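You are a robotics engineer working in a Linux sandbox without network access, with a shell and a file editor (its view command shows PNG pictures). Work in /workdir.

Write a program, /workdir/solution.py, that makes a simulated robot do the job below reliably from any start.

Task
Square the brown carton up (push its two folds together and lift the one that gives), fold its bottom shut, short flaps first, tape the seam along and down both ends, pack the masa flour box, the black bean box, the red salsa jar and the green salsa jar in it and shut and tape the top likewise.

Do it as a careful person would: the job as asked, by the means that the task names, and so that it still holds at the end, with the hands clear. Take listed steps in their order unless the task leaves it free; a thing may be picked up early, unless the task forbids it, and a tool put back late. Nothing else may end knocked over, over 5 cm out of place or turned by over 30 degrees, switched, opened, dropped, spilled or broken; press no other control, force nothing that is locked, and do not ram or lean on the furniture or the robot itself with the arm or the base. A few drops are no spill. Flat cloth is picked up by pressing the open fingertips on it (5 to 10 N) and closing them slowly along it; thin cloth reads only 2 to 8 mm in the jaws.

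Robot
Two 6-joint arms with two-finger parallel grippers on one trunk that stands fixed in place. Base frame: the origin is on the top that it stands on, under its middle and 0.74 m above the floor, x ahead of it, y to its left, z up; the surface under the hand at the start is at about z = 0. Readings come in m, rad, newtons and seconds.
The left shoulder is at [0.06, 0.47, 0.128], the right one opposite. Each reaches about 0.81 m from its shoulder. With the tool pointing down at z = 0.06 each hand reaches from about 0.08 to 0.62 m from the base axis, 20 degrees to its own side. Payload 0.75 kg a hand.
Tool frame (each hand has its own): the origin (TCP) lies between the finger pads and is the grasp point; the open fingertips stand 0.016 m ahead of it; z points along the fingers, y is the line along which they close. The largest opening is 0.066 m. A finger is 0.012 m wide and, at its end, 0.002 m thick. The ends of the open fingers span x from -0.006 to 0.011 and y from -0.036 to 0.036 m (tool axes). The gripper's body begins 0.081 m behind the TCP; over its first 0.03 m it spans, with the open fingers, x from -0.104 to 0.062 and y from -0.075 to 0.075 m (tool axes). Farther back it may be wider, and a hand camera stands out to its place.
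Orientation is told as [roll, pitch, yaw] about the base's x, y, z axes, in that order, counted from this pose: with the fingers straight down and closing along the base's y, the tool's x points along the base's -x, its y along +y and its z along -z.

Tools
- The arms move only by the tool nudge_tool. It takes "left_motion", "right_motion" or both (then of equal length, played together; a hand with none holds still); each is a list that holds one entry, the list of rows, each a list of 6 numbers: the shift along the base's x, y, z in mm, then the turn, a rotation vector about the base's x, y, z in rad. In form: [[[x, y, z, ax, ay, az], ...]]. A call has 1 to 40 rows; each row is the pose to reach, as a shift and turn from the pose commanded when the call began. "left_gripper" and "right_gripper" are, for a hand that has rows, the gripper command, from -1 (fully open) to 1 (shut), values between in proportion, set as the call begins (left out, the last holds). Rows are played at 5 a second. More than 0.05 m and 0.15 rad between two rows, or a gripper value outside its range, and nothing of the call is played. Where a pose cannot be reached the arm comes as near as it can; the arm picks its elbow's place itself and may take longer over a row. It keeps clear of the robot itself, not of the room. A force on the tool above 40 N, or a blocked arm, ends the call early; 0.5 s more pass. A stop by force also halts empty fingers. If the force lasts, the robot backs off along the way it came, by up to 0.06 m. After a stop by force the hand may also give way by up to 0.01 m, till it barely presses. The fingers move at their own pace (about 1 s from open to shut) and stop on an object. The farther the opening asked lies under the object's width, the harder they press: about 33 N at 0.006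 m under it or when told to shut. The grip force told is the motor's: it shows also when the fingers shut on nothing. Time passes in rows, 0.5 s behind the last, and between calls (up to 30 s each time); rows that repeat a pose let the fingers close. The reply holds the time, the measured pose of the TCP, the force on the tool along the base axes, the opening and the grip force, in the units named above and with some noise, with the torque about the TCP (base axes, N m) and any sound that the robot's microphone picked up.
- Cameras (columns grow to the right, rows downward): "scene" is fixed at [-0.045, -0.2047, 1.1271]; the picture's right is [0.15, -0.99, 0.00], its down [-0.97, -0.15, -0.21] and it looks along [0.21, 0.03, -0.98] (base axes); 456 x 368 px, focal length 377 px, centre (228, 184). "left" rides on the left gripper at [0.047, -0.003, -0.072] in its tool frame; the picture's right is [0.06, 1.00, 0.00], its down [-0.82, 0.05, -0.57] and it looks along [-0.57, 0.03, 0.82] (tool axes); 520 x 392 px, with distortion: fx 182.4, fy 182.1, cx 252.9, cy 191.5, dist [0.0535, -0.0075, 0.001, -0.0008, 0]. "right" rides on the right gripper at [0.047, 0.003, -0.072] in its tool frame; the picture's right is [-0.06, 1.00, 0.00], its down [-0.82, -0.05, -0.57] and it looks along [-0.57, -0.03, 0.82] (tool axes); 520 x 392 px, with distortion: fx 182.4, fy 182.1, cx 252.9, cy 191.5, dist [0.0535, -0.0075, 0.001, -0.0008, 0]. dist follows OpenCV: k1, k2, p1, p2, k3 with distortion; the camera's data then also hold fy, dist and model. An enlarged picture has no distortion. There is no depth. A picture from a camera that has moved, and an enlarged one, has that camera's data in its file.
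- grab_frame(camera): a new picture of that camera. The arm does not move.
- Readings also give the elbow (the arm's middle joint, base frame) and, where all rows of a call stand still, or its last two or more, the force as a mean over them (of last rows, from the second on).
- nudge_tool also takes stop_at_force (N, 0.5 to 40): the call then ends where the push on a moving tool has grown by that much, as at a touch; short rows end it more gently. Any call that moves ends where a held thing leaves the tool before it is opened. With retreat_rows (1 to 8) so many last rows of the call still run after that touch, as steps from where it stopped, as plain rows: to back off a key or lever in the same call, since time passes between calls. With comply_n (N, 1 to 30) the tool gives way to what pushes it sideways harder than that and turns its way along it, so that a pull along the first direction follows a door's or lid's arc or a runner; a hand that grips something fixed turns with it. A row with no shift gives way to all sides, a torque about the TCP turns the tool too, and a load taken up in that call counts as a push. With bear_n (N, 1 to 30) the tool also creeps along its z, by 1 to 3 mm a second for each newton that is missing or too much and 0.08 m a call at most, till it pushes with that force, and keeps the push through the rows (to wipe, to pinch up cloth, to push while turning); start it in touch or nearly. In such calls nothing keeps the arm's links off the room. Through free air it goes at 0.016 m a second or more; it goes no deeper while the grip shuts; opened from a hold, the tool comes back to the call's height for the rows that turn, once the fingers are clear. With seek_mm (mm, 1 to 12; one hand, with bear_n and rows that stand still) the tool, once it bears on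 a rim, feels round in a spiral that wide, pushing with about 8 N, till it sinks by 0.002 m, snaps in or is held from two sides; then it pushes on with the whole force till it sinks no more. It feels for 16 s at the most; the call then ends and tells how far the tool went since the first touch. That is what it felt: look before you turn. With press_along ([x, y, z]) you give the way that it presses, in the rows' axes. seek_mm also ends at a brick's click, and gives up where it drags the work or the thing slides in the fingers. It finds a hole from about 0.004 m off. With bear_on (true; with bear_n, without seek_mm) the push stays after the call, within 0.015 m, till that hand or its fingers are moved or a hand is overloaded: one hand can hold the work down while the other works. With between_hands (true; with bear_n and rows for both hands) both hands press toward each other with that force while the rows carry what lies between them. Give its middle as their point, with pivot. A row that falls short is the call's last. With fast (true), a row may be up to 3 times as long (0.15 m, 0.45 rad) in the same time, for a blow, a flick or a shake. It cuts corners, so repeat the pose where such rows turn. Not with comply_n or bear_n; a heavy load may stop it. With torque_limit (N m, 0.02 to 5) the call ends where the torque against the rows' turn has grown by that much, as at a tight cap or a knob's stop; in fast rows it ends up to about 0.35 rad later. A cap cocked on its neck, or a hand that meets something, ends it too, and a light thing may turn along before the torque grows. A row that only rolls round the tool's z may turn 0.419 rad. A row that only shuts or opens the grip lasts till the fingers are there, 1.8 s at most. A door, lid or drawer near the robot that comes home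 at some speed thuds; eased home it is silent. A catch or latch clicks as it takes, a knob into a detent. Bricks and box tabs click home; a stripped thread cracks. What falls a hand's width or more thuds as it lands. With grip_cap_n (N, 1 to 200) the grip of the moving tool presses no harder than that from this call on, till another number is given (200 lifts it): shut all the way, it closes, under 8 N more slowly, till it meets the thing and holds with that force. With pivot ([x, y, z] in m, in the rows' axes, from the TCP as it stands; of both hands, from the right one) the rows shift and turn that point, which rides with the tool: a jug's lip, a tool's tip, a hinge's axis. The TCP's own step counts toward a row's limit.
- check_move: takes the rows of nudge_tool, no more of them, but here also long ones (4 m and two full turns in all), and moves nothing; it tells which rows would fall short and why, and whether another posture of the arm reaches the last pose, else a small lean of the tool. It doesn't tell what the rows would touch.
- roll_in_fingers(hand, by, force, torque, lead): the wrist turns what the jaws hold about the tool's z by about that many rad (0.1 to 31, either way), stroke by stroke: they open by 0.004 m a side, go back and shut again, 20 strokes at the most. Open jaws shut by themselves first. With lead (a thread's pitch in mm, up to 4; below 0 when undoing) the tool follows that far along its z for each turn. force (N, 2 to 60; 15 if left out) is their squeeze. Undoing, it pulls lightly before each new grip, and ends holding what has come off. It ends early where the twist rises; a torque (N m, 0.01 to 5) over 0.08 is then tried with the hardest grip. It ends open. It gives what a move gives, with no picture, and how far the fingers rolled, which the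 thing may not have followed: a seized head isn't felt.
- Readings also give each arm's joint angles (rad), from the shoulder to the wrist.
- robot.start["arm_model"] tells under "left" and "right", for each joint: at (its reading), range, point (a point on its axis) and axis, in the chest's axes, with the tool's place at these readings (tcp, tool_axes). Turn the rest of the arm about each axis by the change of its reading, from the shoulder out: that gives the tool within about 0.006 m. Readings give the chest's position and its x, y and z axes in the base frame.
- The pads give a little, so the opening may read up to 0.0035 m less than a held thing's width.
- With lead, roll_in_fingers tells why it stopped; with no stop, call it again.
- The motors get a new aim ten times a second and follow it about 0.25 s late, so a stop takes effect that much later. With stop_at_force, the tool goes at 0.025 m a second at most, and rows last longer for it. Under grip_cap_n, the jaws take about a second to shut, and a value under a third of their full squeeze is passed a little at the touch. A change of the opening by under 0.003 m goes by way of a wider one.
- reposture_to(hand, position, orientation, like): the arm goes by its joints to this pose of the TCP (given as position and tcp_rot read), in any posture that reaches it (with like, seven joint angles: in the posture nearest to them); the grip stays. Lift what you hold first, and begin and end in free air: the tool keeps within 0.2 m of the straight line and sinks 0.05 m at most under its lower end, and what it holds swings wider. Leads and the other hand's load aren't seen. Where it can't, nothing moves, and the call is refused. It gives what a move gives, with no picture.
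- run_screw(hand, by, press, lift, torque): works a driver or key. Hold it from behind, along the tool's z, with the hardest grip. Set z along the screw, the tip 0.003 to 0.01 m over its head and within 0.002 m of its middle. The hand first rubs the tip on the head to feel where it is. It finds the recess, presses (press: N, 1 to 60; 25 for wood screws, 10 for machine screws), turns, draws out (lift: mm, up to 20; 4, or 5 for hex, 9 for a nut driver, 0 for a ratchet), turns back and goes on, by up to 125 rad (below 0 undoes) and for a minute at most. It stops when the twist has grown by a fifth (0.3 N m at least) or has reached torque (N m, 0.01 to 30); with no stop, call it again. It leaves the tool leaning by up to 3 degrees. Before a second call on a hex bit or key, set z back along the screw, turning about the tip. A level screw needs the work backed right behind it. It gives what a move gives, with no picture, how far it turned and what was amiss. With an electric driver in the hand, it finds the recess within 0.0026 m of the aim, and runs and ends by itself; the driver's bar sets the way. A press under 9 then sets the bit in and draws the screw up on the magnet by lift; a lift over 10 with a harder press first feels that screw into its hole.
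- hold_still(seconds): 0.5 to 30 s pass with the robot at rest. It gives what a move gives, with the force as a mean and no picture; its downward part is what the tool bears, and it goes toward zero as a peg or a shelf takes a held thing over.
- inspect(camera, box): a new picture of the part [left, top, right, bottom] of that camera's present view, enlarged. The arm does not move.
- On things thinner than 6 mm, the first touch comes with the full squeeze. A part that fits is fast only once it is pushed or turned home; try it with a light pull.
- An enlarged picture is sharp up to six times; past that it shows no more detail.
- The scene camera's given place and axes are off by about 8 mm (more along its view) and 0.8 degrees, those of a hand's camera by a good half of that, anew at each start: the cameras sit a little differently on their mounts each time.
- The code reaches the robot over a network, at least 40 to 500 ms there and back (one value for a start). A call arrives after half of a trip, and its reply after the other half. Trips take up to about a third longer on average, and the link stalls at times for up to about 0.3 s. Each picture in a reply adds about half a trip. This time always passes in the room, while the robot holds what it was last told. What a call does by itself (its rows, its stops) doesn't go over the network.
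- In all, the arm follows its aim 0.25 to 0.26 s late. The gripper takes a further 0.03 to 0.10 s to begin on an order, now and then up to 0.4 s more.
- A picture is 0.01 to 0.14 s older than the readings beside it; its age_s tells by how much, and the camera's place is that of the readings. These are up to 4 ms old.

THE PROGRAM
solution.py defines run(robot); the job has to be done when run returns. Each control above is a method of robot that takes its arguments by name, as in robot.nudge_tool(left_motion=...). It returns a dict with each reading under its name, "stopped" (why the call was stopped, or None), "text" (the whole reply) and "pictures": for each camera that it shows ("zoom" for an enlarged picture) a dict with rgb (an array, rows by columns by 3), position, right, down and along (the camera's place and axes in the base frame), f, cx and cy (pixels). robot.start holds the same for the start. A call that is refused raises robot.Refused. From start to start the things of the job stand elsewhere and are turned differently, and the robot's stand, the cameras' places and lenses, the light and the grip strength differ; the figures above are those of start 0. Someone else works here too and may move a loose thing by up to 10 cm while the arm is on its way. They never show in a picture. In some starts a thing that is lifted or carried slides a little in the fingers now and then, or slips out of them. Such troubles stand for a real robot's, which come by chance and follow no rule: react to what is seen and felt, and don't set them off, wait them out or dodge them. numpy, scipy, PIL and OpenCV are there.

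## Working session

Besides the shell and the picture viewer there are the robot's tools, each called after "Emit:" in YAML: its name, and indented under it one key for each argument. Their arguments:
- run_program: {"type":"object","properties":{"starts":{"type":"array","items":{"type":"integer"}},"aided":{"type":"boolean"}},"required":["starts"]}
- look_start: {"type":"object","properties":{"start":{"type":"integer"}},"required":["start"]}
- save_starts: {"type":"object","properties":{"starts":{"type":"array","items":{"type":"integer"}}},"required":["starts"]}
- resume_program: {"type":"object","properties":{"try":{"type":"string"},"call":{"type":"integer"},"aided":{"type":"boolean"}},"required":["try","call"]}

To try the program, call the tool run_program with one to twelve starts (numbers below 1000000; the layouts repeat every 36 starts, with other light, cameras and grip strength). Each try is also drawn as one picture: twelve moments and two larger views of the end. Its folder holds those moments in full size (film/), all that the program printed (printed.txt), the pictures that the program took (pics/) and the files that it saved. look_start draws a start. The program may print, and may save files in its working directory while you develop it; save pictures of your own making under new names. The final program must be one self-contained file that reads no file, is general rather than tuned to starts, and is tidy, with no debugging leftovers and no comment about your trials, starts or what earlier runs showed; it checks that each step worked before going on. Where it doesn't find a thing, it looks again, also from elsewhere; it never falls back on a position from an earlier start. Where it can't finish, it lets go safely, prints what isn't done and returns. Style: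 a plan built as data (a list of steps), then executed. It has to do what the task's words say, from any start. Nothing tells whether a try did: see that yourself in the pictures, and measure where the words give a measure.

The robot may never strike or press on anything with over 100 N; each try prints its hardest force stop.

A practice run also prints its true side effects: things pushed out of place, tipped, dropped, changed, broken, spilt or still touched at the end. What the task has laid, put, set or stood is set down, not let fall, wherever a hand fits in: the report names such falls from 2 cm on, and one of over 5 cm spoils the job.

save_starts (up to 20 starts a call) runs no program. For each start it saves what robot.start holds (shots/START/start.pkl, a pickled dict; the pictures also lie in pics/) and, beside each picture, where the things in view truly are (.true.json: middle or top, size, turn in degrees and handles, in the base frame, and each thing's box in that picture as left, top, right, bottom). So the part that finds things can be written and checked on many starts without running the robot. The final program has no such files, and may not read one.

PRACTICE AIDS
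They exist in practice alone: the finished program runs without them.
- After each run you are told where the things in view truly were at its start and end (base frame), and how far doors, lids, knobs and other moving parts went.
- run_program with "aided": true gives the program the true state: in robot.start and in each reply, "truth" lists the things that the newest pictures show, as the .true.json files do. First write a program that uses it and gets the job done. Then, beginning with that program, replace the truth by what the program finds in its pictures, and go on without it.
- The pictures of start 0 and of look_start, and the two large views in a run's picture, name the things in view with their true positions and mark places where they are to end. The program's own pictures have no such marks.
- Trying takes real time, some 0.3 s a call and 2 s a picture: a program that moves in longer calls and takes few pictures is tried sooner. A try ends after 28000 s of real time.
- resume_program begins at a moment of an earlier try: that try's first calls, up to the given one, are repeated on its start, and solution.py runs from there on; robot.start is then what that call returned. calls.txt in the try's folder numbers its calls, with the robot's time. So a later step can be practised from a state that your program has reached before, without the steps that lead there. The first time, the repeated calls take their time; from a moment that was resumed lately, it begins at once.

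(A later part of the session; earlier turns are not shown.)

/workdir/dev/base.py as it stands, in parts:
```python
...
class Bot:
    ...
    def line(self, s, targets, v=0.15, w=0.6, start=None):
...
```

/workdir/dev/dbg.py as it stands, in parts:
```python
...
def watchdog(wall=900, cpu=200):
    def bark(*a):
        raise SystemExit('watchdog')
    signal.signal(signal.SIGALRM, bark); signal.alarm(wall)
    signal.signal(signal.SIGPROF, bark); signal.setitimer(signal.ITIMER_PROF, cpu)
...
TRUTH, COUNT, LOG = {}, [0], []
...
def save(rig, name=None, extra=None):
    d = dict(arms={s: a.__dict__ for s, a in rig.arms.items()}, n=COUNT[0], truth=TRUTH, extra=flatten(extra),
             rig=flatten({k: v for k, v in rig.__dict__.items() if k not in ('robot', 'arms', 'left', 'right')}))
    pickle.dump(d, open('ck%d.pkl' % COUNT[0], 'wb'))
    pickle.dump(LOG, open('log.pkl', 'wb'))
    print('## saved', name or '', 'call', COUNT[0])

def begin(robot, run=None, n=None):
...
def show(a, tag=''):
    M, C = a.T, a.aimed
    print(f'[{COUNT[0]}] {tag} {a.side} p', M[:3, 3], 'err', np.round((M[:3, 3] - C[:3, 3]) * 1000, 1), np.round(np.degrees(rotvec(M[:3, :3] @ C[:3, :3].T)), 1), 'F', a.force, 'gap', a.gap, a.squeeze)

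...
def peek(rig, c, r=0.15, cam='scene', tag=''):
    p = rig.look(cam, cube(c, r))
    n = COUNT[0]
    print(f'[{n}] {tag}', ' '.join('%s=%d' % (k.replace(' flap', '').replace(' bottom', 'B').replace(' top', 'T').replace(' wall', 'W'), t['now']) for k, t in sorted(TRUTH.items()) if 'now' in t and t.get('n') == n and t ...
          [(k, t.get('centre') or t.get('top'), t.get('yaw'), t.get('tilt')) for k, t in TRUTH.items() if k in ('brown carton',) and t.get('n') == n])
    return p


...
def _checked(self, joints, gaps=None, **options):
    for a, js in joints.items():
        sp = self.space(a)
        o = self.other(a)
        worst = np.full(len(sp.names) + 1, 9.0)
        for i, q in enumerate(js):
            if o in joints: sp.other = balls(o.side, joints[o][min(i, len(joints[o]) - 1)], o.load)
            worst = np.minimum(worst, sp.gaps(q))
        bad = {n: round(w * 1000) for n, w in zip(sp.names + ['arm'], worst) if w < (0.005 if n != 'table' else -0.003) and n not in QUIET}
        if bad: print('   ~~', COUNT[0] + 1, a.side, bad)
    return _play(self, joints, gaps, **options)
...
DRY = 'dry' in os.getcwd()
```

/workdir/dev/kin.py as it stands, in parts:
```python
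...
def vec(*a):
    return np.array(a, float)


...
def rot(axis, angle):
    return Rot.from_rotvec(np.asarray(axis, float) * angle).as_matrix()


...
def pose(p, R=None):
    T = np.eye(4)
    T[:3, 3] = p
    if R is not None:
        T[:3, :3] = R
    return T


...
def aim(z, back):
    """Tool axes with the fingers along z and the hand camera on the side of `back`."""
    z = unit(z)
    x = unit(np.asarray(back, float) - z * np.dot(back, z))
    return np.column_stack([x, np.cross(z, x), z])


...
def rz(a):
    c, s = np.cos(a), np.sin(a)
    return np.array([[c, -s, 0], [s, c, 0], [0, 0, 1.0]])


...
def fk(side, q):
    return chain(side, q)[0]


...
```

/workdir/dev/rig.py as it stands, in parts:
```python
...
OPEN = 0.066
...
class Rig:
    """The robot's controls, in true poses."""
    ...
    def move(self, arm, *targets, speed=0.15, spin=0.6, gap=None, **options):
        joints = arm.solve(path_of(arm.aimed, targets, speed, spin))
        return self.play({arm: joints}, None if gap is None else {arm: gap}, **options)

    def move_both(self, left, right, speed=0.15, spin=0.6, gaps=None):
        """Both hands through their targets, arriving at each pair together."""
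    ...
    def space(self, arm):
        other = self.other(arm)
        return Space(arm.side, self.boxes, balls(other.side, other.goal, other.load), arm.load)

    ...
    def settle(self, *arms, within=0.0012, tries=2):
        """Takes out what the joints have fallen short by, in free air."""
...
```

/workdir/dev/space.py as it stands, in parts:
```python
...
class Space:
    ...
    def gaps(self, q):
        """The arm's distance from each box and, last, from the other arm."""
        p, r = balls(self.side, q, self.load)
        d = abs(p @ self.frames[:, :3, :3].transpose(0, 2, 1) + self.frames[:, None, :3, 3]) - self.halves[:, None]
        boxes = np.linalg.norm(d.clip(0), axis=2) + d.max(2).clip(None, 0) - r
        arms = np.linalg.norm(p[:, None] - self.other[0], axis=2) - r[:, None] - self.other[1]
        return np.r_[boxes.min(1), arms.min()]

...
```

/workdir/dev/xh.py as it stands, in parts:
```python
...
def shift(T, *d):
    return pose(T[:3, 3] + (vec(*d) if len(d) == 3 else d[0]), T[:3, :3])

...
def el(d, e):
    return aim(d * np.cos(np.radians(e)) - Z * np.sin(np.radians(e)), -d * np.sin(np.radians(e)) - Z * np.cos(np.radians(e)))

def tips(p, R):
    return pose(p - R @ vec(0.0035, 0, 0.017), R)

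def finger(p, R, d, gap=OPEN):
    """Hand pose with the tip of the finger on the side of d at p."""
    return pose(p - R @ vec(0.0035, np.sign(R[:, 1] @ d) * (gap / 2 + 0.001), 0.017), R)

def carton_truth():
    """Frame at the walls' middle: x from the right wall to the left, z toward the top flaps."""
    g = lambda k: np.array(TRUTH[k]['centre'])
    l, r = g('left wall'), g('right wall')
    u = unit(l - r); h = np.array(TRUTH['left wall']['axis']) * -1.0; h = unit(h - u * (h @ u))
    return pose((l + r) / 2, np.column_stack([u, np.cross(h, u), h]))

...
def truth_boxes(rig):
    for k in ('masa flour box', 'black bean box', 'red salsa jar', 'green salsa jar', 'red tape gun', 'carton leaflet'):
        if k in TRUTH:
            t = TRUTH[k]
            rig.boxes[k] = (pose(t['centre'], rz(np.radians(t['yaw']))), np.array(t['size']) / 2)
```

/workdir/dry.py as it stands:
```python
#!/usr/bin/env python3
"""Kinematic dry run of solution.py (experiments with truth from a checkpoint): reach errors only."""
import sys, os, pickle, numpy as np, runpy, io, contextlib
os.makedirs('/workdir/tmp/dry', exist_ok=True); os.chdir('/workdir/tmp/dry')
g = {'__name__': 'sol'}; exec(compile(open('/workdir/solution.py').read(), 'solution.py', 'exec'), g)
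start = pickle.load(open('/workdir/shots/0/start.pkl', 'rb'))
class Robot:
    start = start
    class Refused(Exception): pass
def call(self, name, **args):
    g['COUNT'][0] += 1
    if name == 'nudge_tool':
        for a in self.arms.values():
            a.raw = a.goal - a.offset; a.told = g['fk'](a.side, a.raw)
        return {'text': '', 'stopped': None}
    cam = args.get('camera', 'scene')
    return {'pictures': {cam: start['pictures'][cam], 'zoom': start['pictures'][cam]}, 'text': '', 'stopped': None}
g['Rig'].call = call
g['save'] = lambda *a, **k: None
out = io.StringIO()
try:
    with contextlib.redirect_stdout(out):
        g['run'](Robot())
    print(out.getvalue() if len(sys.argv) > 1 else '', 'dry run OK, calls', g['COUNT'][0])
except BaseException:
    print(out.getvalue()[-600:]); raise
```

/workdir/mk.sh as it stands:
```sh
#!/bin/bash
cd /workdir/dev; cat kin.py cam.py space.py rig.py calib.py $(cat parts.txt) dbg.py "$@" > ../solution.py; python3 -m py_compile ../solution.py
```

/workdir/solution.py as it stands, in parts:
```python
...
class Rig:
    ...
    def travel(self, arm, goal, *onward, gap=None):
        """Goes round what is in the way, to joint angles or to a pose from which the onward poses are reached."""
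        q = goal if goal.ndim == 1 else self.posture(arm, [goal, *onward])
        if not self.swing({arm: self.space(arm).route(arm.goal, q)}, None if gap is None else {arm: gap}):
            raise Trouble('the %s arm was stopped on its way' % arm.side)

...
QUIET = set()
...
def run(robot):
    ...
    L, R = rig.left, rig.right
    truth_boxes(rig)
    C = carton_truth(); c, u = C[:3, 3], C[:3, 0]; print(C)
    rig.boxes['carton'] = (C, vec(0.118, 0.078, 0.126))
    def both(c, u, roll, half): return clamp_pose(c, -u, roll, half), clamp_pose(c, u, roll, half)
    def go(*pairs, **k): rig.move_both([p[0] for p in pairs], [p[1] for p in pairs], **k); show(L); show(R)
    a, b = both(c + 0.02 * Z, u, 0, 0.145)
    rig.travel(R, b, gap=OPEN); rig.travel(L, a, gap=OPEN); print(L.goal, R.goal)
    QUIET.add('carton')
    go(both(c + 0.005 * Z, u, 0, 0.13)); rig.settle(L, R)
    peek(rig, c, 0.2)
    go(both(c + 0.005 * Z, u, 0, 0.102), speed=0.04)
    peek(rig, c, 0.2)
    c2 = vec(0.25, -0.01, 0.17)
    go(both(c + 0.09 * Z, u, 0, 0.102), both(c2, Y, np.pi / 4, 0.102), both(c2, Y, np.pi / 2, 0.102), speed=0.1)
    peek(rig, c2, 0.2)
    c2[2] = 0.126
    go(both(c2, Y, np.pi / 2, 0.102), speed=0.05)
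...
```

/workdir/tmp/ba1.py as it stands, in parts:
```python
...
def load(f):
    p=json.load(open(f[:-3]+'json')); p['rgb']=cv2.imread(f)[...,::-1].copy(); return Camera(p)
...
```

View /workdir/tmp/m.png

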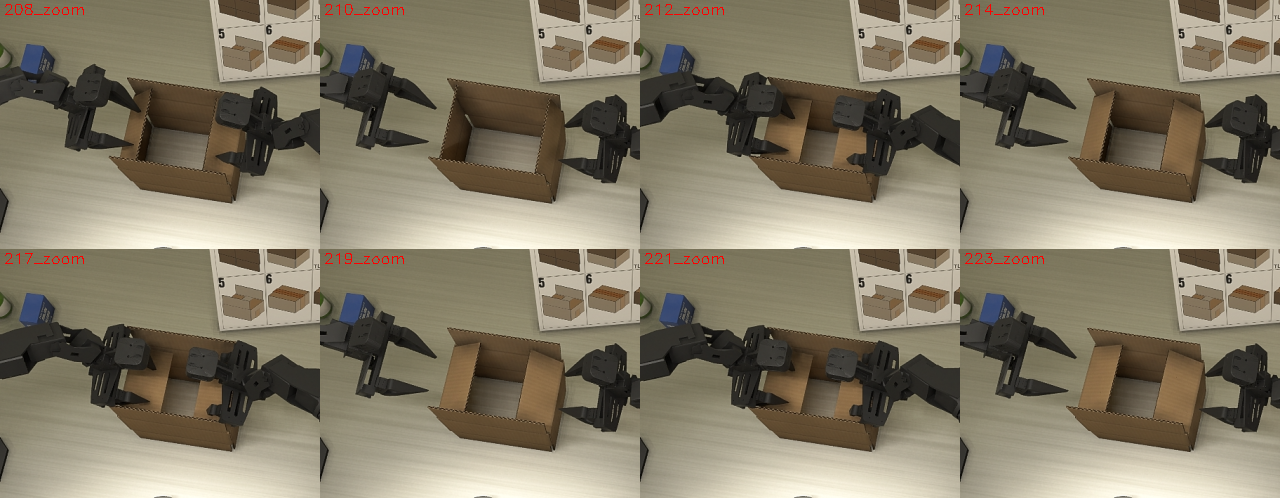

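```bash
cd /workdir/dev
cat > e12.py <<'E'
def run(robot):
    watchdog(600)
    rig, _ = begin(robot, 26, 180)
    L, R = rig.left, rig.right
    c2 = carton_truth()[:3, 3]; print(c2)
    rig.boxes['carton'] = (pose(c2), vec(0.08, 0.11, 0.127))
    def go(*pairs, **k): rig.move_both([p[0] for p in pairs], [p[1] for p in pairs], **k); show(L); show(R)
    def arc(d, half, z, a, r):
        a = np.radians(a)
        return vec(c2[0], c2[1], z) - d * half + r * (Z * np.cos(a) + d * np.sin(a)) + 0.005 * (Z * np.sin(a) - d * np.cos(a))
    def flaps(a, e): return [tips(arc(d, 0.105, 0.173, a, 0.05), el(d, e)) for d in (-Y, Y)]
    for hold in (0, 20):
        go(*[flaps(a, 35 + 0.2 * a) for a in np.linspace(0, 105, 7)], speed=0.1)
        if hold: rig.call('hold_still', seconds=hold)
        peek(rig, c2 + 0.05 * Z, 0.17, tag='pushed')
        go(*[flaps(a, 35 + 0.2 * a) for a in np.linspace(105, 20, 7)], speed=0.1)
        peek(rig, c2 + 0.05 * Z, 0.17, tag='free')
    rig.call('hold_still', seconds=10)
    peek(rig, c2 + 0.05 * Z, 0.17, tag='later')
    def longs(a, up=0): return [tips(arc(d, 0.075, 0.177, a, 0.055) + up * Z, el(h, 70)) for d, h in ((-X, -Y), (X, Y))]
    rig.move_both([shift(L.aimed, 0, 0, 0.05)], [shift(R.aimed, 0, 0, 0.05)], gaps={L: 0, R: 0})
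    go(longs(-30, 0.06), longs(-25))
    for a in (5, 20, 40):
        go(longs(a), speed=0.05)
        peek(rig, c2 + 0.05 * Z, 0.17, tag='long %d' % a)
    save(rig)
E
../mk.sh xh.py e12.py; ../dry.py 1 | grep '~~\|OK\|rror'
```

```text
   ~~ 188 left {'carton': -60}
   ~~ 188 right {'carton': -60}
   ~~ 192 left {'carton': -11}
   ~~ 192 right {'carton': -11}Traceback (most recent call last):
  File "/workdir/dev/../dry.py", line 23, in <module>
    g['run'](Robot())
    ~~~~~~~~^^^^^^^^^
  File "solution.py", line 886, in run
    go(longs(-30, 0.06), longs(-25))
    ~~^^^^^^^^^^^^^^^^^^^^^^^^^^^^^^
  File "solution.py", line 871, in go
    def go(*pairs, **k): rig.move_both([p[0] for p in pairs], [p[1] for p in pairs], **k); show(L); show(R)
                         ~~~~~~~~~~~~~^^^^^^^^^^^^^^^^^^^^^^^^^^^^^^^^^^^^^^^^^^^^^^^^^^^
  File "solution.py", line 411, in move_both
    return self.play({a: a.solve(p) for a, p in paths.items()}, gaps)
                         ~~~~~~~^^^
  File "solution.py", line 327, in solve
    raise Trouble('the %s arm cannot reach %s' % (self.side, np.round(T[:3, 3], 3)))
sol.Trouble: the left arm cannot reach [ 0.356 -0.007  0.299]
```

```bash
cd /workdir/dev; python3 - <<'E'
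s=open('../dry.py').read()
s=s.replace("""except BaseException:
    print(out.getvalue()[-600:]); raise""","""except BaseException as e:
    import traceback
    print(out.getvalue() if len(sys.argv) > 1 else '')
    print('Error', repr(e), [(f.lineno, f.line[:90]) for f in traceback.extract_tb(e.__traceback__)[1:3]])""")
s=s.replace("print(out.getvalue() if len(sys.argv) > 1 else '', 'dry","print(out.getvalue() if len(sys.argv) > 1 else '\\n'.join(l for l in out.getvalue().split('\\n') if '~~' in l), '\\ndry")
s=s.replace("'solution.py', 'exec'","'/workdir/solution.py', 'exec'")
open('../dry.py','w').write(s)
s=open('e12.py').read()
s=s.replace("    go(longs(-30, 0.06), longs(-25))","""    for arm, a, b, c in zip((L, R), longs(-30, 0.06), longs(-25), longs(90)): rig.travel(arm, a, b, c)
    go(longs(-25))""").replace("    def go(","    QUIET.add('carton')\n    def go(")
open('e12.py','w').write(s)
E
../mk.sh xh.py e12.py; ../dry.py
```

```text
Error Trouble('the left arm cannot reach [ 0.27  -0.007  0.199]') [(887, 'for arm, a, b, c in zip((L, R), longs(-30, 0.06), longs(-25), longs(90)): rig.travel(arm, '), (448, 'q = goal if goal.ndim == 1 else self.posture(arm, [goal, *onward])')]
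```

```bash
cd /workdir/dev; sed -i 's/el(h, 70)/el(h, 50)/; s/longs(-30, 0.06)/longs(-40, 0.04)/' e12.py; ../mk.sh xh.py e12.py; ../dry.py
```

```text
   ~~ 200 left {'arm': -1}
   ~~ 200 right {'arm': -1} 
dry run OK, calls 201
```

Emit:
resume_program:
  try: "026_start0"
  call: 180
  aided: true

```text
start 0: the program ran to its end; ended at 400 s after 21 calls; force stops 0; side effects: kit carton back bottom is still touched; kit carton front bottom is still touched; picture: runs/027_start0/film.png
truly, at the start (base frame, m): masa flour box middle [0.235, 0.176, 0.038], turned 149.0 degrees; brown carton inside top [0.012, -0.191, 0.079], turned -89.0 degrees; black bean box middle [0.312, -0.132, 0.033], turned 86.0 degrees; red salsa jar middle [0.41, 0.084, 0.036], turned 130.0 degrees; green salsa jar middle [0.223, -0.033, 0.036], turned 179.0 degrees; red tape gun middle [0.328, -0.435, 0.029], turned -87.0 degrees; brown carton back top flap middle [0.147, -0.339, 0.011], turned to 0.0 degrees (shut 90.0, open 0.0); brown carton back wall middle [0.058, -0.34, 0.011], turned to 178.0 degrees (shut 90.0, open 0.0); brown carton front top flap middle [0.145, -0.189, 0.002], turned to 0.0 degrees (shut 90.0, open 0.0); brown carton left top flap middle [0.141, -0.159, 0.008], turned to 0.0 degrees (shut 90.0, open 0.0); brown carton back bottom flap middle [-0.031, -0.341, 0.011], turned to 0.0 degrees (shut 90.0, open 0.0); carton leaflet middle [0.603, -0.216, 0.133], turned -76.0 degrees; brown carton left wall middle [0.056, -0.16, 0.008], turned to 2.0 degrees (shut 90.0, open 0.0)
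truly, at the end (base frame, m): brown carton middle [0.173, -0.007, 0.126], turned -81.0 degrees; masa flour box middle [0.387, 0.669, 0.038], turned 178.0 degrees; black bean box middle [0.423, 0.371, 0.033], turned -179.0 degrees; red salsa jar middle [0.423, 0.58, 0.036], turned -166.0 degrees; green salsa jar middle [0.437, 0.475, 0.036], turned -109.0 degrees; brown carton back bottom flap middle [0.322, 0.016, 0.215], turned to 5.0 degrees (shut 90.0, open 0.0); brown carton front bottom flap middle [0.176, -0.007, 0.215], turned to 5.0 degrees (shut 90.0, open 0.0); brown carton back wall middle [0.325, 0.016, 0.126], turned to 90.1 degrees (shut 90.0, open 0.0); brown carton right bottom flap middle [0.26, -0.069, 0.193], turned to 58.0 degrees (shut 90.0, open 0.0); brown carton left bottom flap middle [0.237, 0.078, 0.194], turned to 57.6 degrees (shut 90.0, open 0.0); brown carton left wall middle [0.232, 0.11, 0.126], turned to 89.9 degrees (shut 90.0, open 0.0); brown carton right wall middle [0.265, -0.101, 0.127], turned to 89.9 degrees (shut 90.0, open 0.0); brown carton back top flap middle [0.324, 0.016, 0.038], turned to 0.7 degrees (shut 90.0, open 0.0); brown carton front top flap middle [0.174, -0.007, 0.038], turned to 1.2 degrees (shut 90.0, open 0.0); brown carton left top flap middle [0.233, 0.11, 0.041], turned to 0.2 degrees (shut 90.0, open 0.0); brown carton right top flap middle [0.265, -0.101, 0.042], turned to 0.1 degrees (shut 90.0, open 0.0)
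truly, parts that move: brown carton back top flap turns from 90 (shut) to 0 (open) degrees: 0 at the start, -0.1 to 0.7 on the way, 0.7 at the end; brown carton back wall turns from 90 (shut) to 0 (open) degrees: 178 at the start, 89.4 to 178 on the way, 90.1 at the end; brown carton front top flap turns from 90 (shut) to 0 (open) degrees: 0 at the start, -0.3 to 2 on the way, 1.2 at the end; brown carton left top flap turns from 90 (shut) to 0 (open) degrees: 0 at the start, 0 to 0.2 on the way, 0.2 at the end; brown carton back bottom flap turns from 90 (shut) to 0 (open) degrees: 0 at the start, 0 to 5 on the way, 5 at the end; brown carton left wall turns from 90 (shut) to 0 (open) degrees: 2 at the start, 2 to 90.6 on the way, 89.9 at the end; brown carton right wall turns from 90 (shut) to 0 (open) degrees: 82.7 at the start, 82.7 to 90.6 on the way, 89.9 at the end; brown carton right top flap turns from 90 (shut) to 0 (open) degrees: 0.1 at the start, 0.1 to 0.1 on the way, 0.1 at the end
.3  0.3  0.2] F [3.3 6.4 1.8] gap 0.0659 0.0
[184] free backW=92 frontB=0 frontT=1 leftB=57 leftT=0 leftW=87 rightB=57 rightT=0 rightW=87 [('brown carton', [0.173, -0.007, 0.127], -90.0, 90)]
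[185]  left p [0.2489 0.0522 0.1859] err [-0.6  0.2  5. ] [-0.9  0.1 -0. ] F [-3.8  8.   2.8] gap 0.0654 0.1
[185]  right p [ 0.25   -0.072   0.1861] err [0.5 0.  5.1] [ 0.9  0.1 -0.1] F [-2.8 -9.4  1.6] gap 0.0659 0.1
[187] pushed backW=92 frontB=0 frontT=0 leftB=98 leftT=0 leftW=87 rightB=99 rightT=0 rightW=87 [('brown carton', [0.174, -0.006, 0.126], -90.0, 90)]
[188]  left p [0.2488 0.0912 0.2318] err [-0.7 -2.5 -3.3] [ 0.2  0.5 -0.4] F [ 3.6 -6.6  1.3] gap 0.0655 0.0
[188]  right p [ 0.248  -0.112   0.2337] err [-1.5  1.6 -1.4] [-0.2 -0.   0.1] F [3.3 6.7 2.1] gap 0.0659 0.1
[189] free backW=92 frontB=0 frontT=1 leftB=57 leftT=0 leftW=87 rightB=57 rightT=0 rightW=87 [('brown carton', [0.173, -0.005, 0.127], -90.0, 90)]
[191] later backW=92 frontB=0 frontT=1 leftB=57 leftT=0 leftW=87 rightB=57 rightT=0 rightW=87 [('brown carton', [0.173, -0.005, 0.127], -90.0, 90)]
[195]  left p [ 0.354  -0.0028  0.2303] err [ 1.7 -1.1 -9.7] [0.7 0.9 0.1] F [ 8.6 -9.1  2.1] gap 0.0001 25.5
[195]  right p [ 0.1439 -0.0175  0.2421] err [-2.8  0.8  2.1] [0.2 0.3 0.3] F [-1.3  1.7  4.5] gap 0.0 26.3
[196]  left p [0.3392 0.0044 0.2379] err [14.5  6.1 -9.6] [0.6 0.3 1.3] F [ 9.5 -5.4  2. ] gap 0.0001 24.9
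[196]  right p [ 0.1628 -0.0174  0.248 ] err [-11.5   0.9   0.5] [0.  0.8 1.4] F [-7.8 -8.  -3.8] gap 0.0 25.6
[197] long 5 backB=4 backT=0 backW=90 frontB=4 frontT=1 leftB=57 leftT=0 leftW=89 rightB=58 rightW=89 [('brown carton', [0.17, -0.011, 0.127], -85.0, 90)]
[198]  left p [0.3389 0.0119 0.2383] err [28.5 13.7 -7.4] [ 1.  -0.7  3. ] F [16.5 -4.   3.3] gap 0.0001 25.1
[198]  right p [ 0.1644 -0.0152  0.2488] err [-24.2   3.1   3.2] [0.4 1.3 2.6] F [ -9.5 -10.7  -0.1] gap 0.0 25.8
[199] long 20 backB=4 backT=0 backW=90 frontB=4 frontT=1 leftB=57 leftT=0 leftW=89 rightB=58 rightW=89 [('brown carton', [0.171, -0.01, 0.126], -83.0, 90)]
   ~~ 200 left {'arm': -1}
   ~~ 200 right {'arm': -1}
[200]  left p [0.3395 0.0204 0.2394] err [46.5 22.2  1.8] [ 0.2 -2.2  4.9] F [21.3 -0.3  7.3] gap 0.0001 24.6
[200]  right p [ 0.1668 -0.012   0.2494] err [-39.2   6.2  11.7] [1.2 1.7 3.7] F [-18.5 -16.9   4.9] gap 0.0 25.6
[201] long 40 backB=5 backT=0 backW=90 frontB=5 frontT=1 leftB=57 leftT=0 leftW=89 rightB=58 rightW=89 [('brown carton', [0.173, -0.007, 0.126], -81.0, 90)]
## saved  call 201
```

```bash
cd /workdir/dev
cat > e13.py <<'E'
D = np.radians
def toward(d, e): return el(d, e)
def on_wall(p, R, d):
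    return tips(p - d * 0.005 * abs(R[:, 0] @ d), R)
def heading(a): return vec(np.cos(a), np.sin(a), 0)
def swept(C, d, half, z, a, r, off=0.0, thick=0.003):
    a = D(a); d = C[:3, :3] @ d
    return C[:3, 3] + z * Z - d * half + r * (Z * np.cos(a) + d * np.sin(a)) + thick * (Z * np.sin(a) - d * np.cos(a)) + off * np.cross(Z, d)
def upright_truth():
    g = lambda k: np.array(TRUTH[k]['centre'])
    K = carton_truth(); u = K[:3, 0] * np.sign(K[0, 0])
    return pose(K[:3, 3], rz(np.arctan2(u[1], u[0])))
E
cat > e14.py <<'E'
def run(robot):
    watchdog(600)
    rig, _ = begin(robot, 24, 148)
    L, R = rig.left, rig.right
    truth_boxes(rig)
    C = carton_truth(); c, u = C[:3, 3], C[:3, 0]; yaw = np.arctan2(u[1], u[0])
    rig.boxes['carton'] = (C, vec(0.118, 0.078, 0.126))
    def both(c, yaw, roll, half, skew=0.0):
        u = heading(yaw)
        return [on_wall(c - d * half, rz(skew) @ rot(u, roll) @ aim(d, -Z), d) for d in (-u, u)]
    def go(*pairs, **k): rig.move_both([p[0] for p in pairs], [p[1] for p in pairs], **k); show(L); show(R)
    spot = vec(0.24, 0.02, 0.127); y2 = D(20)
    way = [both(c + 0.02 * Z, yaw, 0, 0.145), both(c + 0.005 * Z, yaw, 0, 0.13), both(c + 0.005 * Z, yaw, 0, 0.102),
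           both(c + 0.09 * Z, yaw, 0, 0.102)] + [both(spot + 0.045 * Z, yaw, D(r), 0.102) for r in (30, 60, 90)] + \
          [both(spot + 0.02 * Z, yaw + (y2 - yaw) * s, D(90), 0.102, D(32) * s) for s in np.linspace(0, 1, 7)] + [both(spot, y2, D(90), 0.102, D(32)), both(spot, y2, D(90), 0.13, D(32))]
    rig.travel(R, *[w[1] for w in way], gap=OPEN); rig.travel(L, *[w[0] for w in way], gap=OPEN); print(L.goal, R.goal)
    QUIET.add('carton')
    go(way[1]); rig.settle(L, R)
    go(way[2], speed=0.04)
    go(*way[3:-2], speed=0.1)
    peek(rig, spot, 0.2)
    go(*way[-2:], speed=0.05)
    peek(rig, spot, 0.2)
    C = upright_truth() if not DRY else pose(spot, rz(y2)); print(C)
    rig.boxes['carton'] = (C, vec(0.108, 0.078, 0.126))
    save(rig, extra=C)
    f, s = C[:3, 0], C[:3, 1]
    def near(a, r, up=0): return tips(swept(C, X, 0.105, 0.047, a, r) + up * Z - 0.004 * f * np.cos(D(a)), el(f, 40))
    def far(a, r, tilt, side, up=0): return finger(swept(C, -X, 0.105, 0.047, a, r) + side * s + up * Z, el(-s, 90 - tilt), f)
    way = [(far(-12, 0.058, 22, 0, 0.035), near(-25, 0.055, 0.01)), (far(-12, 0.058, 22, 0), near(-12, 0.055))]
    way += [(far(a, 0.058 + 0.00005 * a, 22 * (1 - a / 90) ** 2, 0), near(a, 0.055 - 0.00017 * a)) for a in np.linspace(0, 90, 10)]
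    way += [(far(88, 0.071, 0, 0.016), near(94, 0.04)), (far(94, 0.071, 0, 0.016), near(94, 0.04))]
    rig.travel(L, *[w[0] for w in way]); rig.travel(R, *[w[1] for w in way], gap=0)
    go(way[1]); rig.settle(L, R)
    go(*way[2:7], speed=0.06); peek(rig, spot + 0.05 * Z, 0.17)
    go(*way[7:], speed=0.06); peek(rig, spot + 0.05 * Z, 0.17)
    rig.move(R, shift(R.aimed, 0.03 * Z - 0.09 * f)); peek(rig, spot + 0.05 * Z, 0.17)
    save(rig, extra=C)
    def long(d, a, r, along, e=35, up=0): return tips(swept(C, d, 0.075, 0.051, a, r) + along * f + up * Z - 0.004 * (C[:3, :3] @ d) * np.cos(D(a)), el(C[:3, :3] @ d, e))
    way = [long(Y, a, 0.055 - 0.00015 * a, 0) for a in np.linspace(-30, 92, 12)]
    rig.travel(R, *way, gap=0.03)
    rig.move(R, *way[1:7], speed=0.06); show(R); show(L); peek(rig, spot + 0.05 * Z, 0.17)
    rig.move(R, *way[7:], speed=0.06); show(R); show(L); peek(rig, spot + 0.05 * Z, 0.17)
    save(rig, extra=C)
E
../mk.sh xh.py e13.py e14.py; ../dry.py
```

```text
   ~~ 158 right {'pole': -24}
   ~~ 159 right {'pole': -19}
   ~~ 160 right {'pole': -8}
   ~~ 162 right {'pole': -3}
   ~~ 164 right {'pole': -41}
   ~~ 166 right {'pole': -28}
   ~~ 167 right {'arm': 3}
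   ~~ 169 right {'arm': -34} 
dry run OK, calls 170
```

```bash
cd /workdir/dev; python3 - <<'E'
s=open('dbg.py').read()
s=s.replace("            worst = np.minimum(worst, sp.gaps(q))\n","            worst = np.minimum(worst, sp.gaps(q))\n            if os.environ.get('V'): print('      ', a.side[0], np.round(fk(a.side, q)[:3, 3], 3), np.round(q, 2), {n: round(w * 1000) for n, w in zip(sp.names + ['arm'], sp.gaps(q)) if w < 0.005 and n not in QUIET})\n")
open('dbg.py','w').write(s)
E
../mk.sh xh.py e13.py e14.py; V=1 ../dry.py 1 | grep '   r ' | awk 'NR%4==0' | cut -c1-120 | head -70
```

```text
       r [ 0.303 -0.138  0.251] [ 0.91 -0.34  2.11  0.16  0.44  0.9 ] {}
       r [ 0.349 -0.159  0.348] [ 0.82 -0.42  2.13  0.04  0.05  0.8 ] {}
       r [ 0.349 -0.2    0.451] [ 0.74 -0.51  2.16 -0.08 -0.35  0.71] {}
       r [ 0.383 -0.274  0.479] [ 0.51 -0.49  2.22 -0.09 -0.7   0.43] {}
       r [ 0.412 -0.294  0.423] [ 0.24 -0.31  2.29 -0.51 -1.12  0.38] {}
       r [ 0.4   -0.283  0.306] [ 0.09 -0.08  2.39 -0.9  -1.46  0.37] {}
       r [ 0.329 -0.206  0.195] [ 0.37  0.1   2.59 -0.84 -1.49  0.21] {}
       r [ 0.217 -0.174  0.101] [ 0.65  0.27  2.79 -0.78 -1.52  0.06] {}
       r [ 0.222 -0.138  0.086] [ 0.78  0.37  2.69 -0.65 -1.51  0.05] {}
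       r [ 0.223 -0.131  0.137] [ 0.81  0.11  2.68 -0.65 -1.29  0.21] {}
       r [ 0.224 -0.118  0.173] [ 0.85 -0.03  2.63 -0.65 -1.12  0.53] {}
       r [ 0.225 -0.098  0.175] [ 0.9   0.    2.57 -0.6  -1.09  0.94] {}
       r [ 0.226 -0.098  0.174] [ 0.9   0.01  2.57 -0.61 -1.09  1.36] {}
       r [ 0.227 -0.098  0.172] [ 0.9   0.01  2.57 -0.61 -1.1   1.77] {}
       r [ 0.207 -0.095  0.147] [ 1.06  0.09  2.64 -0.31 -1.17  1.69] {}
       r [ 0.164 -0.071  0.147] [ 1.49  0.11  2.59  0.4  -1.17  1.41] {}
       r [ 0.139 -0.04   0.147] [ 1.71  0.22  2.41  0.83 -1.21  1.2 ] {}
       r [ 0.134 -0.031  0.127] [ 1.74  0.32  2.36  0.89 -1.26  1.21] {}
       r [ 0.107 -0.043  0.146] [ 1.87  0.26  2.34  1.09 -1.29  1.18] {}
       r [ 0.093 -0.063  0.204] [ 1.97  0.05  2.22  1.49 -1.25  1.11] {}
       r [ 0.054 -0.091  0.246] [ 2.07 -0.16  2.1   1.89 -1.22  1.05] {}
       r [-0.009 -0.128  0.294] [ 2.18 -0.37  1.97  2.3  -1.18  0.99] {}
       r [ 0.067 -0.138  0.39 ] [ 2.08 -0.47  1.88  2.06 -1.27  0.45] {}
       r [ 0.143 -0.188  0.484] [ 1.99 -0.57  1.79  1.82 -1.37 -0.1 ] {}
       r [ 0.161 -0.185  0.495] [ 1.92 -0.5   1.71  1.79 -1.42 -0.55] {}
       r [ 0.135 -0.111  0.418] [ 1.89 -0.26  1.66  1.96 -1.41 -0.91] {}
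       r [ 0.115 -0.056  0.324] [ 1.85 -0.03  1.6   2.13 -1.41 -1.26] {'pole': -2}
       r [ 0.109 -0.028  0.243] [ 1.81  0.15  1.56  2.26 -1.39 -1.53] {'pole': -19}
       r [ 0.133 -0.019  0.241] [ 1.75  0.17  1.55  2.26 -1.34 -1.57] {}
       r [ 0.16  -0.009  0.22 ] [ 1.68  0.2   1.58  2.24 -1.25 -1.56] {'pole': -1}
       r [ 0.169 -0.006  0.191] [ 1.66  0.23  1.64  2.22 -1.18 -1.5 ] {'pole': -3}
       r [ 0.148 -0.013  0.195] [ 1.71  0.21  1.65  2.22 -1.23 -1.48] {'pole': 2}
       r [ 0.09  -0.038  0.241] [ 1.86  0.06  1.71  2.21 -1.29 -1.39] {'pole': -28}
       r [ 0.096 -0.067  0.327] [ 1.82 -0.33  1.98  2.04 -0.87 -1.28] {}
       r [ 0.207 -0.115  0.369] [ 1.53 -0.47  2.09  1.8  -0.75 -1.06] {}
       r [ 0.316 -0.184  0.431] [ 1.15 -0.52  2.07  1.54 -0.63 -0.87] {}
       r [ 0.352 -0.23   0.563] [ 0.78 -0.52  1.82  1.29 -0.19 -0.9 ] {}
       r [ 0.382 -0.258  0.598] [ 0.52 -0.46  1.65  1.11  0.14 -1.08] {}
       r [ 0.442 -0.265  0.561] [ 0.36 -0.33  1.56  1.    0.34 -1.43] {}
       r [ 0.482 -0.258  0.494] [ 0.28 -0.21  1.52  0.93  0.56 -1.67] {}
       r [ 0.431 -0.166  0.377] [ 0.44 -0.12  1.63  0.96  0.8  -1.64] {}
       r [ 0.337 -0.108  0.279] [ 0.59 -0.03  1.74  0.99  1.05 -1.61] {}
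       r [ 0.275 -0.075  0.246] [ 0.73  0.03  1.76  1.    1.14 -1.54] {}
       r [ 0.262 -0.039  0.232] [ 0.82  0.09  1.73  1.    1.04 -1.51] {'arm': 3}
       r [ 0.256 -0.023  0.2  ] [ 0.86  0.15  1.76  1.05  0.96 -1.58] {'arm': -27}
```

```bash
cd /workdir/dev; python3 - <<'E'
s=open('e14.py').read()
s=s.replace("spot = vec(0.24, 0.02, 0.127); y2 = D(20)","spot = vec(0.24, 0.0, 0.127); y2 = D(15)").replace("D(32)","D(35)")
a=s.index("    def near(a"); b=s.index("    def long(")
s=s[:a]+'''    def near(a, r, tilt, side, up=0): return finger(swept(C, X, 0.105, 0.047, a, r, thick=0.003 + 0.007 * np.cos(D(a))) - side * s + up * Z, el(s, 90 - tilt), -f)
    def far(a, r, tilt, side, up=0): return finger(swept(C, -X, 0.105, 0.047, a, r, thick=0.003 + 0.001 * np.cos(D(a))) + side * s + up * Z, el(-s, 90 - tilt), -f)
    way = [(far(-12, 0.058, 24, 0, 0.035), near(-12, 0.058, 24, 0, 0.035))]
    for a, rl, rr, tilt, side in ((-12, 58, 58, 24, 0), (0, 58, 58, 24, 0), (15, 56, 58, 24, 0), (30, 54, 58, 24, 0), (45, 50, 58, 22, 0), (60, 45, 58, 14, 12), (75, 38, 58, 5, 22), (90, 32, 58, 0, 25)):
        way.append((far(a, rl / 1000, tilt, side / 1000 * 1.4), near(a, rr / 1000, tilt, side / 1000 * 0.8)))
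    way += [(far(96, 0.032, 0, 0.035), near(88, 0.071, 0, 0.02)), (far(96, 0.032, 0, 0.035), near(94, 0.071, 0, 0.02))]
    rig.travel(L, *[w[0] for w in way]); rig.travel(R, *[w[1] for w in way])
    go(way[1]); rig.settle(L, R)
    go(*way[2:6], speed=0.06); peek(rig, spot + 0.05 * Z, 0.17)
    go(*way[6:], speed=0.06); peek(rig, spot + 0.05 * Z, 0.17)
    rig.move(L, shift(L.aimed, 0.03 * Z + 0.02 * f), far(0, 0.07, 15, 0.035, 0.02)); peek(rig, spot + 0.05 * Z, 0.17)
    save(rig, extra=C)
'''+s[b:]
s=s.replace("long(Y, a, 0.055 - 0.00015 * a, 0)","long(-Y, a, 0.055 - 0.00015 * a, 0, 30)")
s=s.replace("rig.travel(R, *way, gap=0.03)","rig.travel(L, *way, gap=0.03)").replace("rig.move(R, *way[","rig.move(L, *way[")
open('e14.py','w').write(s)
E
../mk.sh xh.py e13.py e14.py; ../dry.py;  V=1 ../dry.py 1 | grep '   [rl] .*{.a' | awk 'NR%3==0' | cut -c1-120 | head -40
```

```text
   ~~ 162 left {'arm': -6}
   ~~ 162 right {'arm': -6}
   ~~ 164 left {'arm': -3}
   ~~ 169 left {'arm': -26} 
dry run OK, calls 170
       l [0.335 0.058 0.192] [-0.98  0.5   0.97 -0.    1.67  0.33] {'arm': -6}
       r [ 0.23  -0.019  0.202] [ 1.2   0.42  1.08  0.03  1.61 -0.63] {'arm': 0}
       r [ 0.244 -0.016  0.197] [ 1.19  0.48  0.99  0.    1.67 -0.65] {'arm': -5}
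       l [0.354 0.063 0.221] [-0.94  0.56  0.77 -0.    1.81  0.36] {'arm': 1}
       l [0.227 0.047 0.208] [-1.12 -0.16  2.16 -1.03  0.19  1.11] {'arm': -14}
```

```bash
cd /workdir/dev; sed -i 's/0.055 - 0.00015 \* a, 0, 30)/0.055 - 0.00015 * a, 0.02, 19)/; s/rig.travel(L, \*way, gap=0.03)/rig.travel(L, *way)/' e14.py; ../mk.sh xh.py e13.py e14.py; ../dry.py
```

```text
   ~~ 162 left {'arm': -6}
   ~~ 162 right {'arm': -6}
   ~~ 164 left {'arm': -3}
   ~~ 169 left {'arm': -2} 
dry run OK, calls 170
```

Emit:
resume_program:
  try: "024_start0"
  call: 148
  aided: true

```text
start 0: the program crashed; ended at 319 s after 12 calls; force stops 0; side effects: none; picture: runs/028_start0/film.png
truly, at the start (base frame, m): masa flour box middle [0.235, 0.176, 0.038], turned 149.0 degrees; brown carton inside top [0.012, -0.191, 0.079], turned -89.0 degrees; black bean box middle [0.312, -0.132, 0.033], turned 86.0 degrees; red salsa jar middle [0.41, 0.084, 0.036], turned 130.0 degrees; green salsa jar middle [0.223, -0.033, 0.036], turned 179.0 degrees; red tape gun middle [0.328, -0.435, 0.029], turned -87.0 degrees; brown carton back top flap middle [0.147, -0.339, 0.011], turned to 0.0 degrees (shut 90.0, open 0.0); brown carton back wall middle [0.058, -0.34, 0.011], turned to 178.0 degrees (shut 90.0, open 0.0); brown carton front top flap middle [0.145, -0.189, 0.002], turned to 0.0 degrees (shut 90.0, open 0.0); brown carton left top flap middle [0.141, -0.159, 0.008], turned to 0.0 degrees (shut 90.0, open 0.0); brown carton back bottom flap middle [-0.031, -0.341, 0.011], turned to 0.0 degrees (shut 90.0, open 0.0); carton leaflet middle [0.603, -0.216, 0.133], turned -76.0 degrees; brown carton left wall middle [0.056, -0.16, 0.008], turned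 to 2.0 degrees (shut 90.0, open 0.0)
truly, at the end (base frame, m): brown carton middle [0.217, 0.081, 0.127], turned -167.0 degrees; brown carton inside top [0.235, 0.006, 0.171], turned -167.0 degrees; black bean box middle [0.423, 0.371, 0.033], turned -179.0 degrees; red salsa jar middle [0.423, 0.58, 0.036], turned -166.0 degrees; green salsa jar middle [0.437, 0.475, 0.036], turned -109.0 degrees; brown carton left bottom flap middle [0.343, 0.031, 0.211], turned to 0.0 degrees (shut 90.0, open 0.0); brown carton left wall middle [0.343, 0.031, 0.127], turned to 92.9 degrees (shut 90.0, open 0.0); brown carton back bottom flap middle [0.26, -0.067, 0.215], turned to 0.0 degrees (shut 90.0, open 0.0); brown carton front bottom flap middle [0.217, 0.081, 0.215], turned to 0.1 degrees (shut 90.0, open 0.0); brown carton back wall middle [0.26, -0.067, 0.127], turned to 87.1 degrees (shut 90.0, open 0.0); brown carton left top flap middle [0.342, 0.031, 0.042], turned to 0.2 degrees (shut 90.0, open 0.0); brown carton right bottom flap middle [0.134, -0.017, 0.211], turned to -0.0 degrees (shut 90.0, open 0.0); brown carton back top flap middle [0.26, -0.067, 0.038], turned to -0.1 degrees (shut 90.0, open 0.0); brown carton front top flap middle [0.217, 0.081, 0.038], turned to 0.5 degrees (shut 90.0, open 0.0); brown carton right wall middle [0.135, -0.018, 0.127], turned to 92.9 degrees (shut 90.0, open 0.0); brown carton right top flap middle [0.135, -0.017, 0.042], turned to 0.1 degrees (shut 90.0, open 0.0)
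truly, parts that move: brown carton back top flap turns from 90 (shut) to 0 (open) degrees: 0 at the start, -0.1 to 0 on the way, -0.1 at the end; brown carton back wall turns from 90 (shut) to 0 (open) degrees: 178 at the start, 85.7 to 178 on the way, 87.1 at the end; brown carton front top flap turns from 90 (shut) to 0 (open) degrees: 0 at the start, 0 to 0.5 on the way, 0.5 at the end; brown carton left top flap turns from 90 (shut) to 0 (open) degrees: 0 at the start, 0 to 0.2 on the way, 0.2 at the end; brown carton back bottom flap turns from 90 (shut) to 0 (open) degrees: 0 at the start, 0 to 0 on the way, 0 at the end; brown carton left wall turns from 90 (shut) to 0 (open) degrees: 2 at the start, 2 to 94.3 on the way, 92.9 at the end; brown carton right wall turns from 90 (shut) to 0 (open) degrees: 82.7 at the start, 82.7 to 94.3 on the way, 92.9 at the end; brown carton right top flap turns from 90 (shut) to 0 (open) degrees: 0.1 at the start, 0.1 to 0.1 on the way, 0.1 at the end
[-0.4894  0.3767  2.432  -1.8974  1.4603  2.827 ] [ 0.6627  0.2749  2.7874 -0.7645 -1.5135  0.0548]
[151]  left p [0.2605 0.134  0.0863] err [-1.3  0.5 -0.2] [ 0.3 -0.1 -0.3] F [-2.9  2.4  4.2] gap 0.0655 0.0
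[151]  right p [ 0.2189 -0.1578  0.085 ] err [-0.4 -0.4 -1.5] [-0.3  0.2  0.3] F [-1.4 -2.7  4.4] gap 0.0659 0.0
[154]  left p [0.261  0.1106 0.0862] err [ 3.2  4.9 -0.3] [0.1 0.  0.2] F [-3.1 14.6  5.4] gap 0.0659 0.7
[154]  right p [ 0.2239 -0.1346  0.0894] err [ 0.6 -4.8  2.9] [ 0.3 -0.1 -0.6] F [ -4.8 -16.9   7.6] gap 0.0659 0.0
[155]  left p [0.361  0.0406 0.1447] err [ 6.1  2.7 -2.3] [ 0.2 -0.1  1.3] F [-6.7  5.5  2. ] gap 0.0655 0.1
[155]  right p [ 0.1266 -0.0421  0.1477] err [-3.8  0.4  0.7] [-0.4  0.  -0.1] F [ 2.7 -5.9  2.5] gap 0.0659 0.0
[156]  backT=0 backW=85 frontB=0 leftT=0 leftW=94 rightT=0 rightW=94 [('brown carton', [0.215, 0.08, 0.141], -167.0, 87)]
[157]  left p [0.3817 0.0438 0.1247] err [-0.2 -1.3 -2.3] [ 0.2 -0.3  0.1] F [-8.9  5.4  3.3] gap 0.0655 0.0
[157]  right p [ 0.1038 -0.0484  0.1294] err [0.3 1.2 2.4] [-0.5 -0.1 -0.9] F [ 2.3 -2.9  1.6] gap 0.0659 0.2
[158]  backT=0 backW=87 frontT=0 leftT=0 leftW=92 rightT=0 rightW=92 [('brown carton', [0.217, 0.081, 0.127], -167.0, 90)]
[[ 0.9734 -0.2293  0.      0.239 ]
 [ 0.2293  0.9734  0.      0.0065]
 [ 0.      0.      1.      0.127 ]
 [ 0.      0.      0.      1.    ]]
## saved  call 158
   !! 160 ["right hand out of reach, approached as far as the arm can: row 21 (row 21: the arm can't take that pose from this posture; short by 0.01 m and 0.052 rad)"]
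Traceback (most recent call last):
  File "solution.py", line 911, in run
    rig.travel(L, *[w[0] for w in way]); rig.travel(R, *[w[1] for w in way])
                                         ~~~~~~~~~~^^^^^^^^^^^^^^^^^^^^^^^^^
  File "solution.py", line 450, in travel
    raise Trouble('the %s arm was stopped on its way' % arm.side)
<run_path>.Trouble: the right arm was stopped on its way
```

```bash
cd /workdir/dev; V=1 ../dry.py 1 | awk '/^\[158\]|^\[157\]/{p=1} p' | grep '   r ' | head -44 | awk 'NR%2==1' | cut -c1-120; tail -3 ../runs/028_start0/calls.txt | cut -c1-600
```

```text
158 307.9 s inspect
159 312.7 s nudge_tool
160 318.5 s nudge_tool
```

```bash
cd /workdir/dev; V=1 ../dry.py 1 | awk '/^\[15[5-8]\].*\[\]/{p=1} p' | grep '   r ' | head -56 | awk 'NR%2==1' | cut -c1-120; python3 - <<'E'
import pickle,numpy as np
np.set_printoptions(precision=2,suppress=True)
d=pickle.load(open('/workdir/runs/028_start0/ck158.pkl','rb')); print(d['arms']['right']['goal'],d['arms']['left']['goal'])
E
```

```text
       r [ 0.087 -0.053  0.163] [ 1.93  0.23  2.37  1.09 -1.37  1.07] {}
       r [ 0.06  -0.072  0.231] [ 2.05  0.08  2.35  1.16 -1.46  0.85] {}
       r [ 0.043 -0.103  0.289] [ 2.16 -0.07  2.33  1.24 -1.55  0.64] {}
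       r [ 0.039 -0.108  0.339] [ 2.17 -0.19  2.27  1.22 -1.49  0.5 ] {}
       r [ 0.045 -0.089  0.398] [ 2.08 -0.27  2.17  1.12 -1.29  0.45] {}
       r [ 0.054 -0.086  0.466] [ 1.99 -0.36  2.07  1.02 -1.09  0.4 ] {}
       r [ 0.064 -0.101  0.537] [ 1.9  -0.44  1.97  0.92 -0.89  0.35] {}
       r [ 0.073 -0.112  0.593] [ 1.79 -0.49  1.85  0.87 -0.64  0.39] {}
       r [ 0.078 -0.118  0.635] [ 1.66 -0.5   1.7   0.87 -0.33  0.53] {}
       r [ 0.062 -0.125  0.649] [ 1.6  -0.52  1.63  0.84 -0.07  0.55] {}
       r [ 0.029 -0.128  0.634] [ 1.61 -0.54  1.62  0.78  0.13  0.46] {}
       r [ 0.002 -0.135  0.614] [ 1.61 -0.57  1.62  0.72  0.34  0.36] {}
       r [-0.02  -0.148  0.588] [ 1.62 -0.59  1.61  0.66  0.55  0.27] {}
       r [-0.035 -0.165  0.559] [ 1.63 -0.61  1.6   0.61  0.75  0.17] {}
       r [-0.029 -0.148  0.521] [ 1.6  -0.55  1.57  0.54  0.91  0.06] {}
       r [ 0.001 -0.101  0.472] [ 1.52 -0.41  1.52  0.47  1.01 -0.08] {}
       r [ 0.039 -0.065  0.42 ] [ 1.45 -0.27  1.48  0.4   1.11 -0.22] {}
       r [ 0.082 -0.041  0.364] [ 1.38 -0.13  1.43  0.33  1.2  -0.36] {}
       r [ 0.128 -0.029  0.308] [ 1.31  0.01  1.38  0.26  1.3  -0.5 ] {}
       r [ 0.151 -0.028  0.263] [ 1.27  0.07  1.42  0.23  1.29 -0.58] {}
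       r [ 0.157 -0.026  0.247] [ 1.26  0.08  1.46  0.24  1.25 -0.61] {}
       r [ 0.17  -0.023  0.249] [ 1.23  0.11  1.42  0.24  1.27 -0.64] {}
       r [ 0.185 -0.019  0.248] [ 1.2   0.14  1.39  0.25  1.28 -0.67] {}
       r [ 0.2   -0.014  0.242] [ 1.17  0.18  1.35  0.25  1.3  -0.69] {}
       r [ 0.213 -0.014  0.232] [ 1.17  0.25  1.27  0.2   1.38 -0.68] {}
       r [ 0.224 -0.018  0.218] [ 1.18  0.34  1.15  0.1   1.52 -0.65] {}
       r [ 0.23  -0.019  0.202] [ 1.2   0.42  1.08  0.03  1.61 -0.63] {'arm': 0}
       r [ 0.238 -0.018  0.195] [ 1.2   0.46  1.02  0.    1.66 -0.64] {'arm': -6}
[ 1.88  0.31  2.38  1.05 -1.33  1.18] [-0.54  0.86  1.23 -1.49  1.7   0.53]
```

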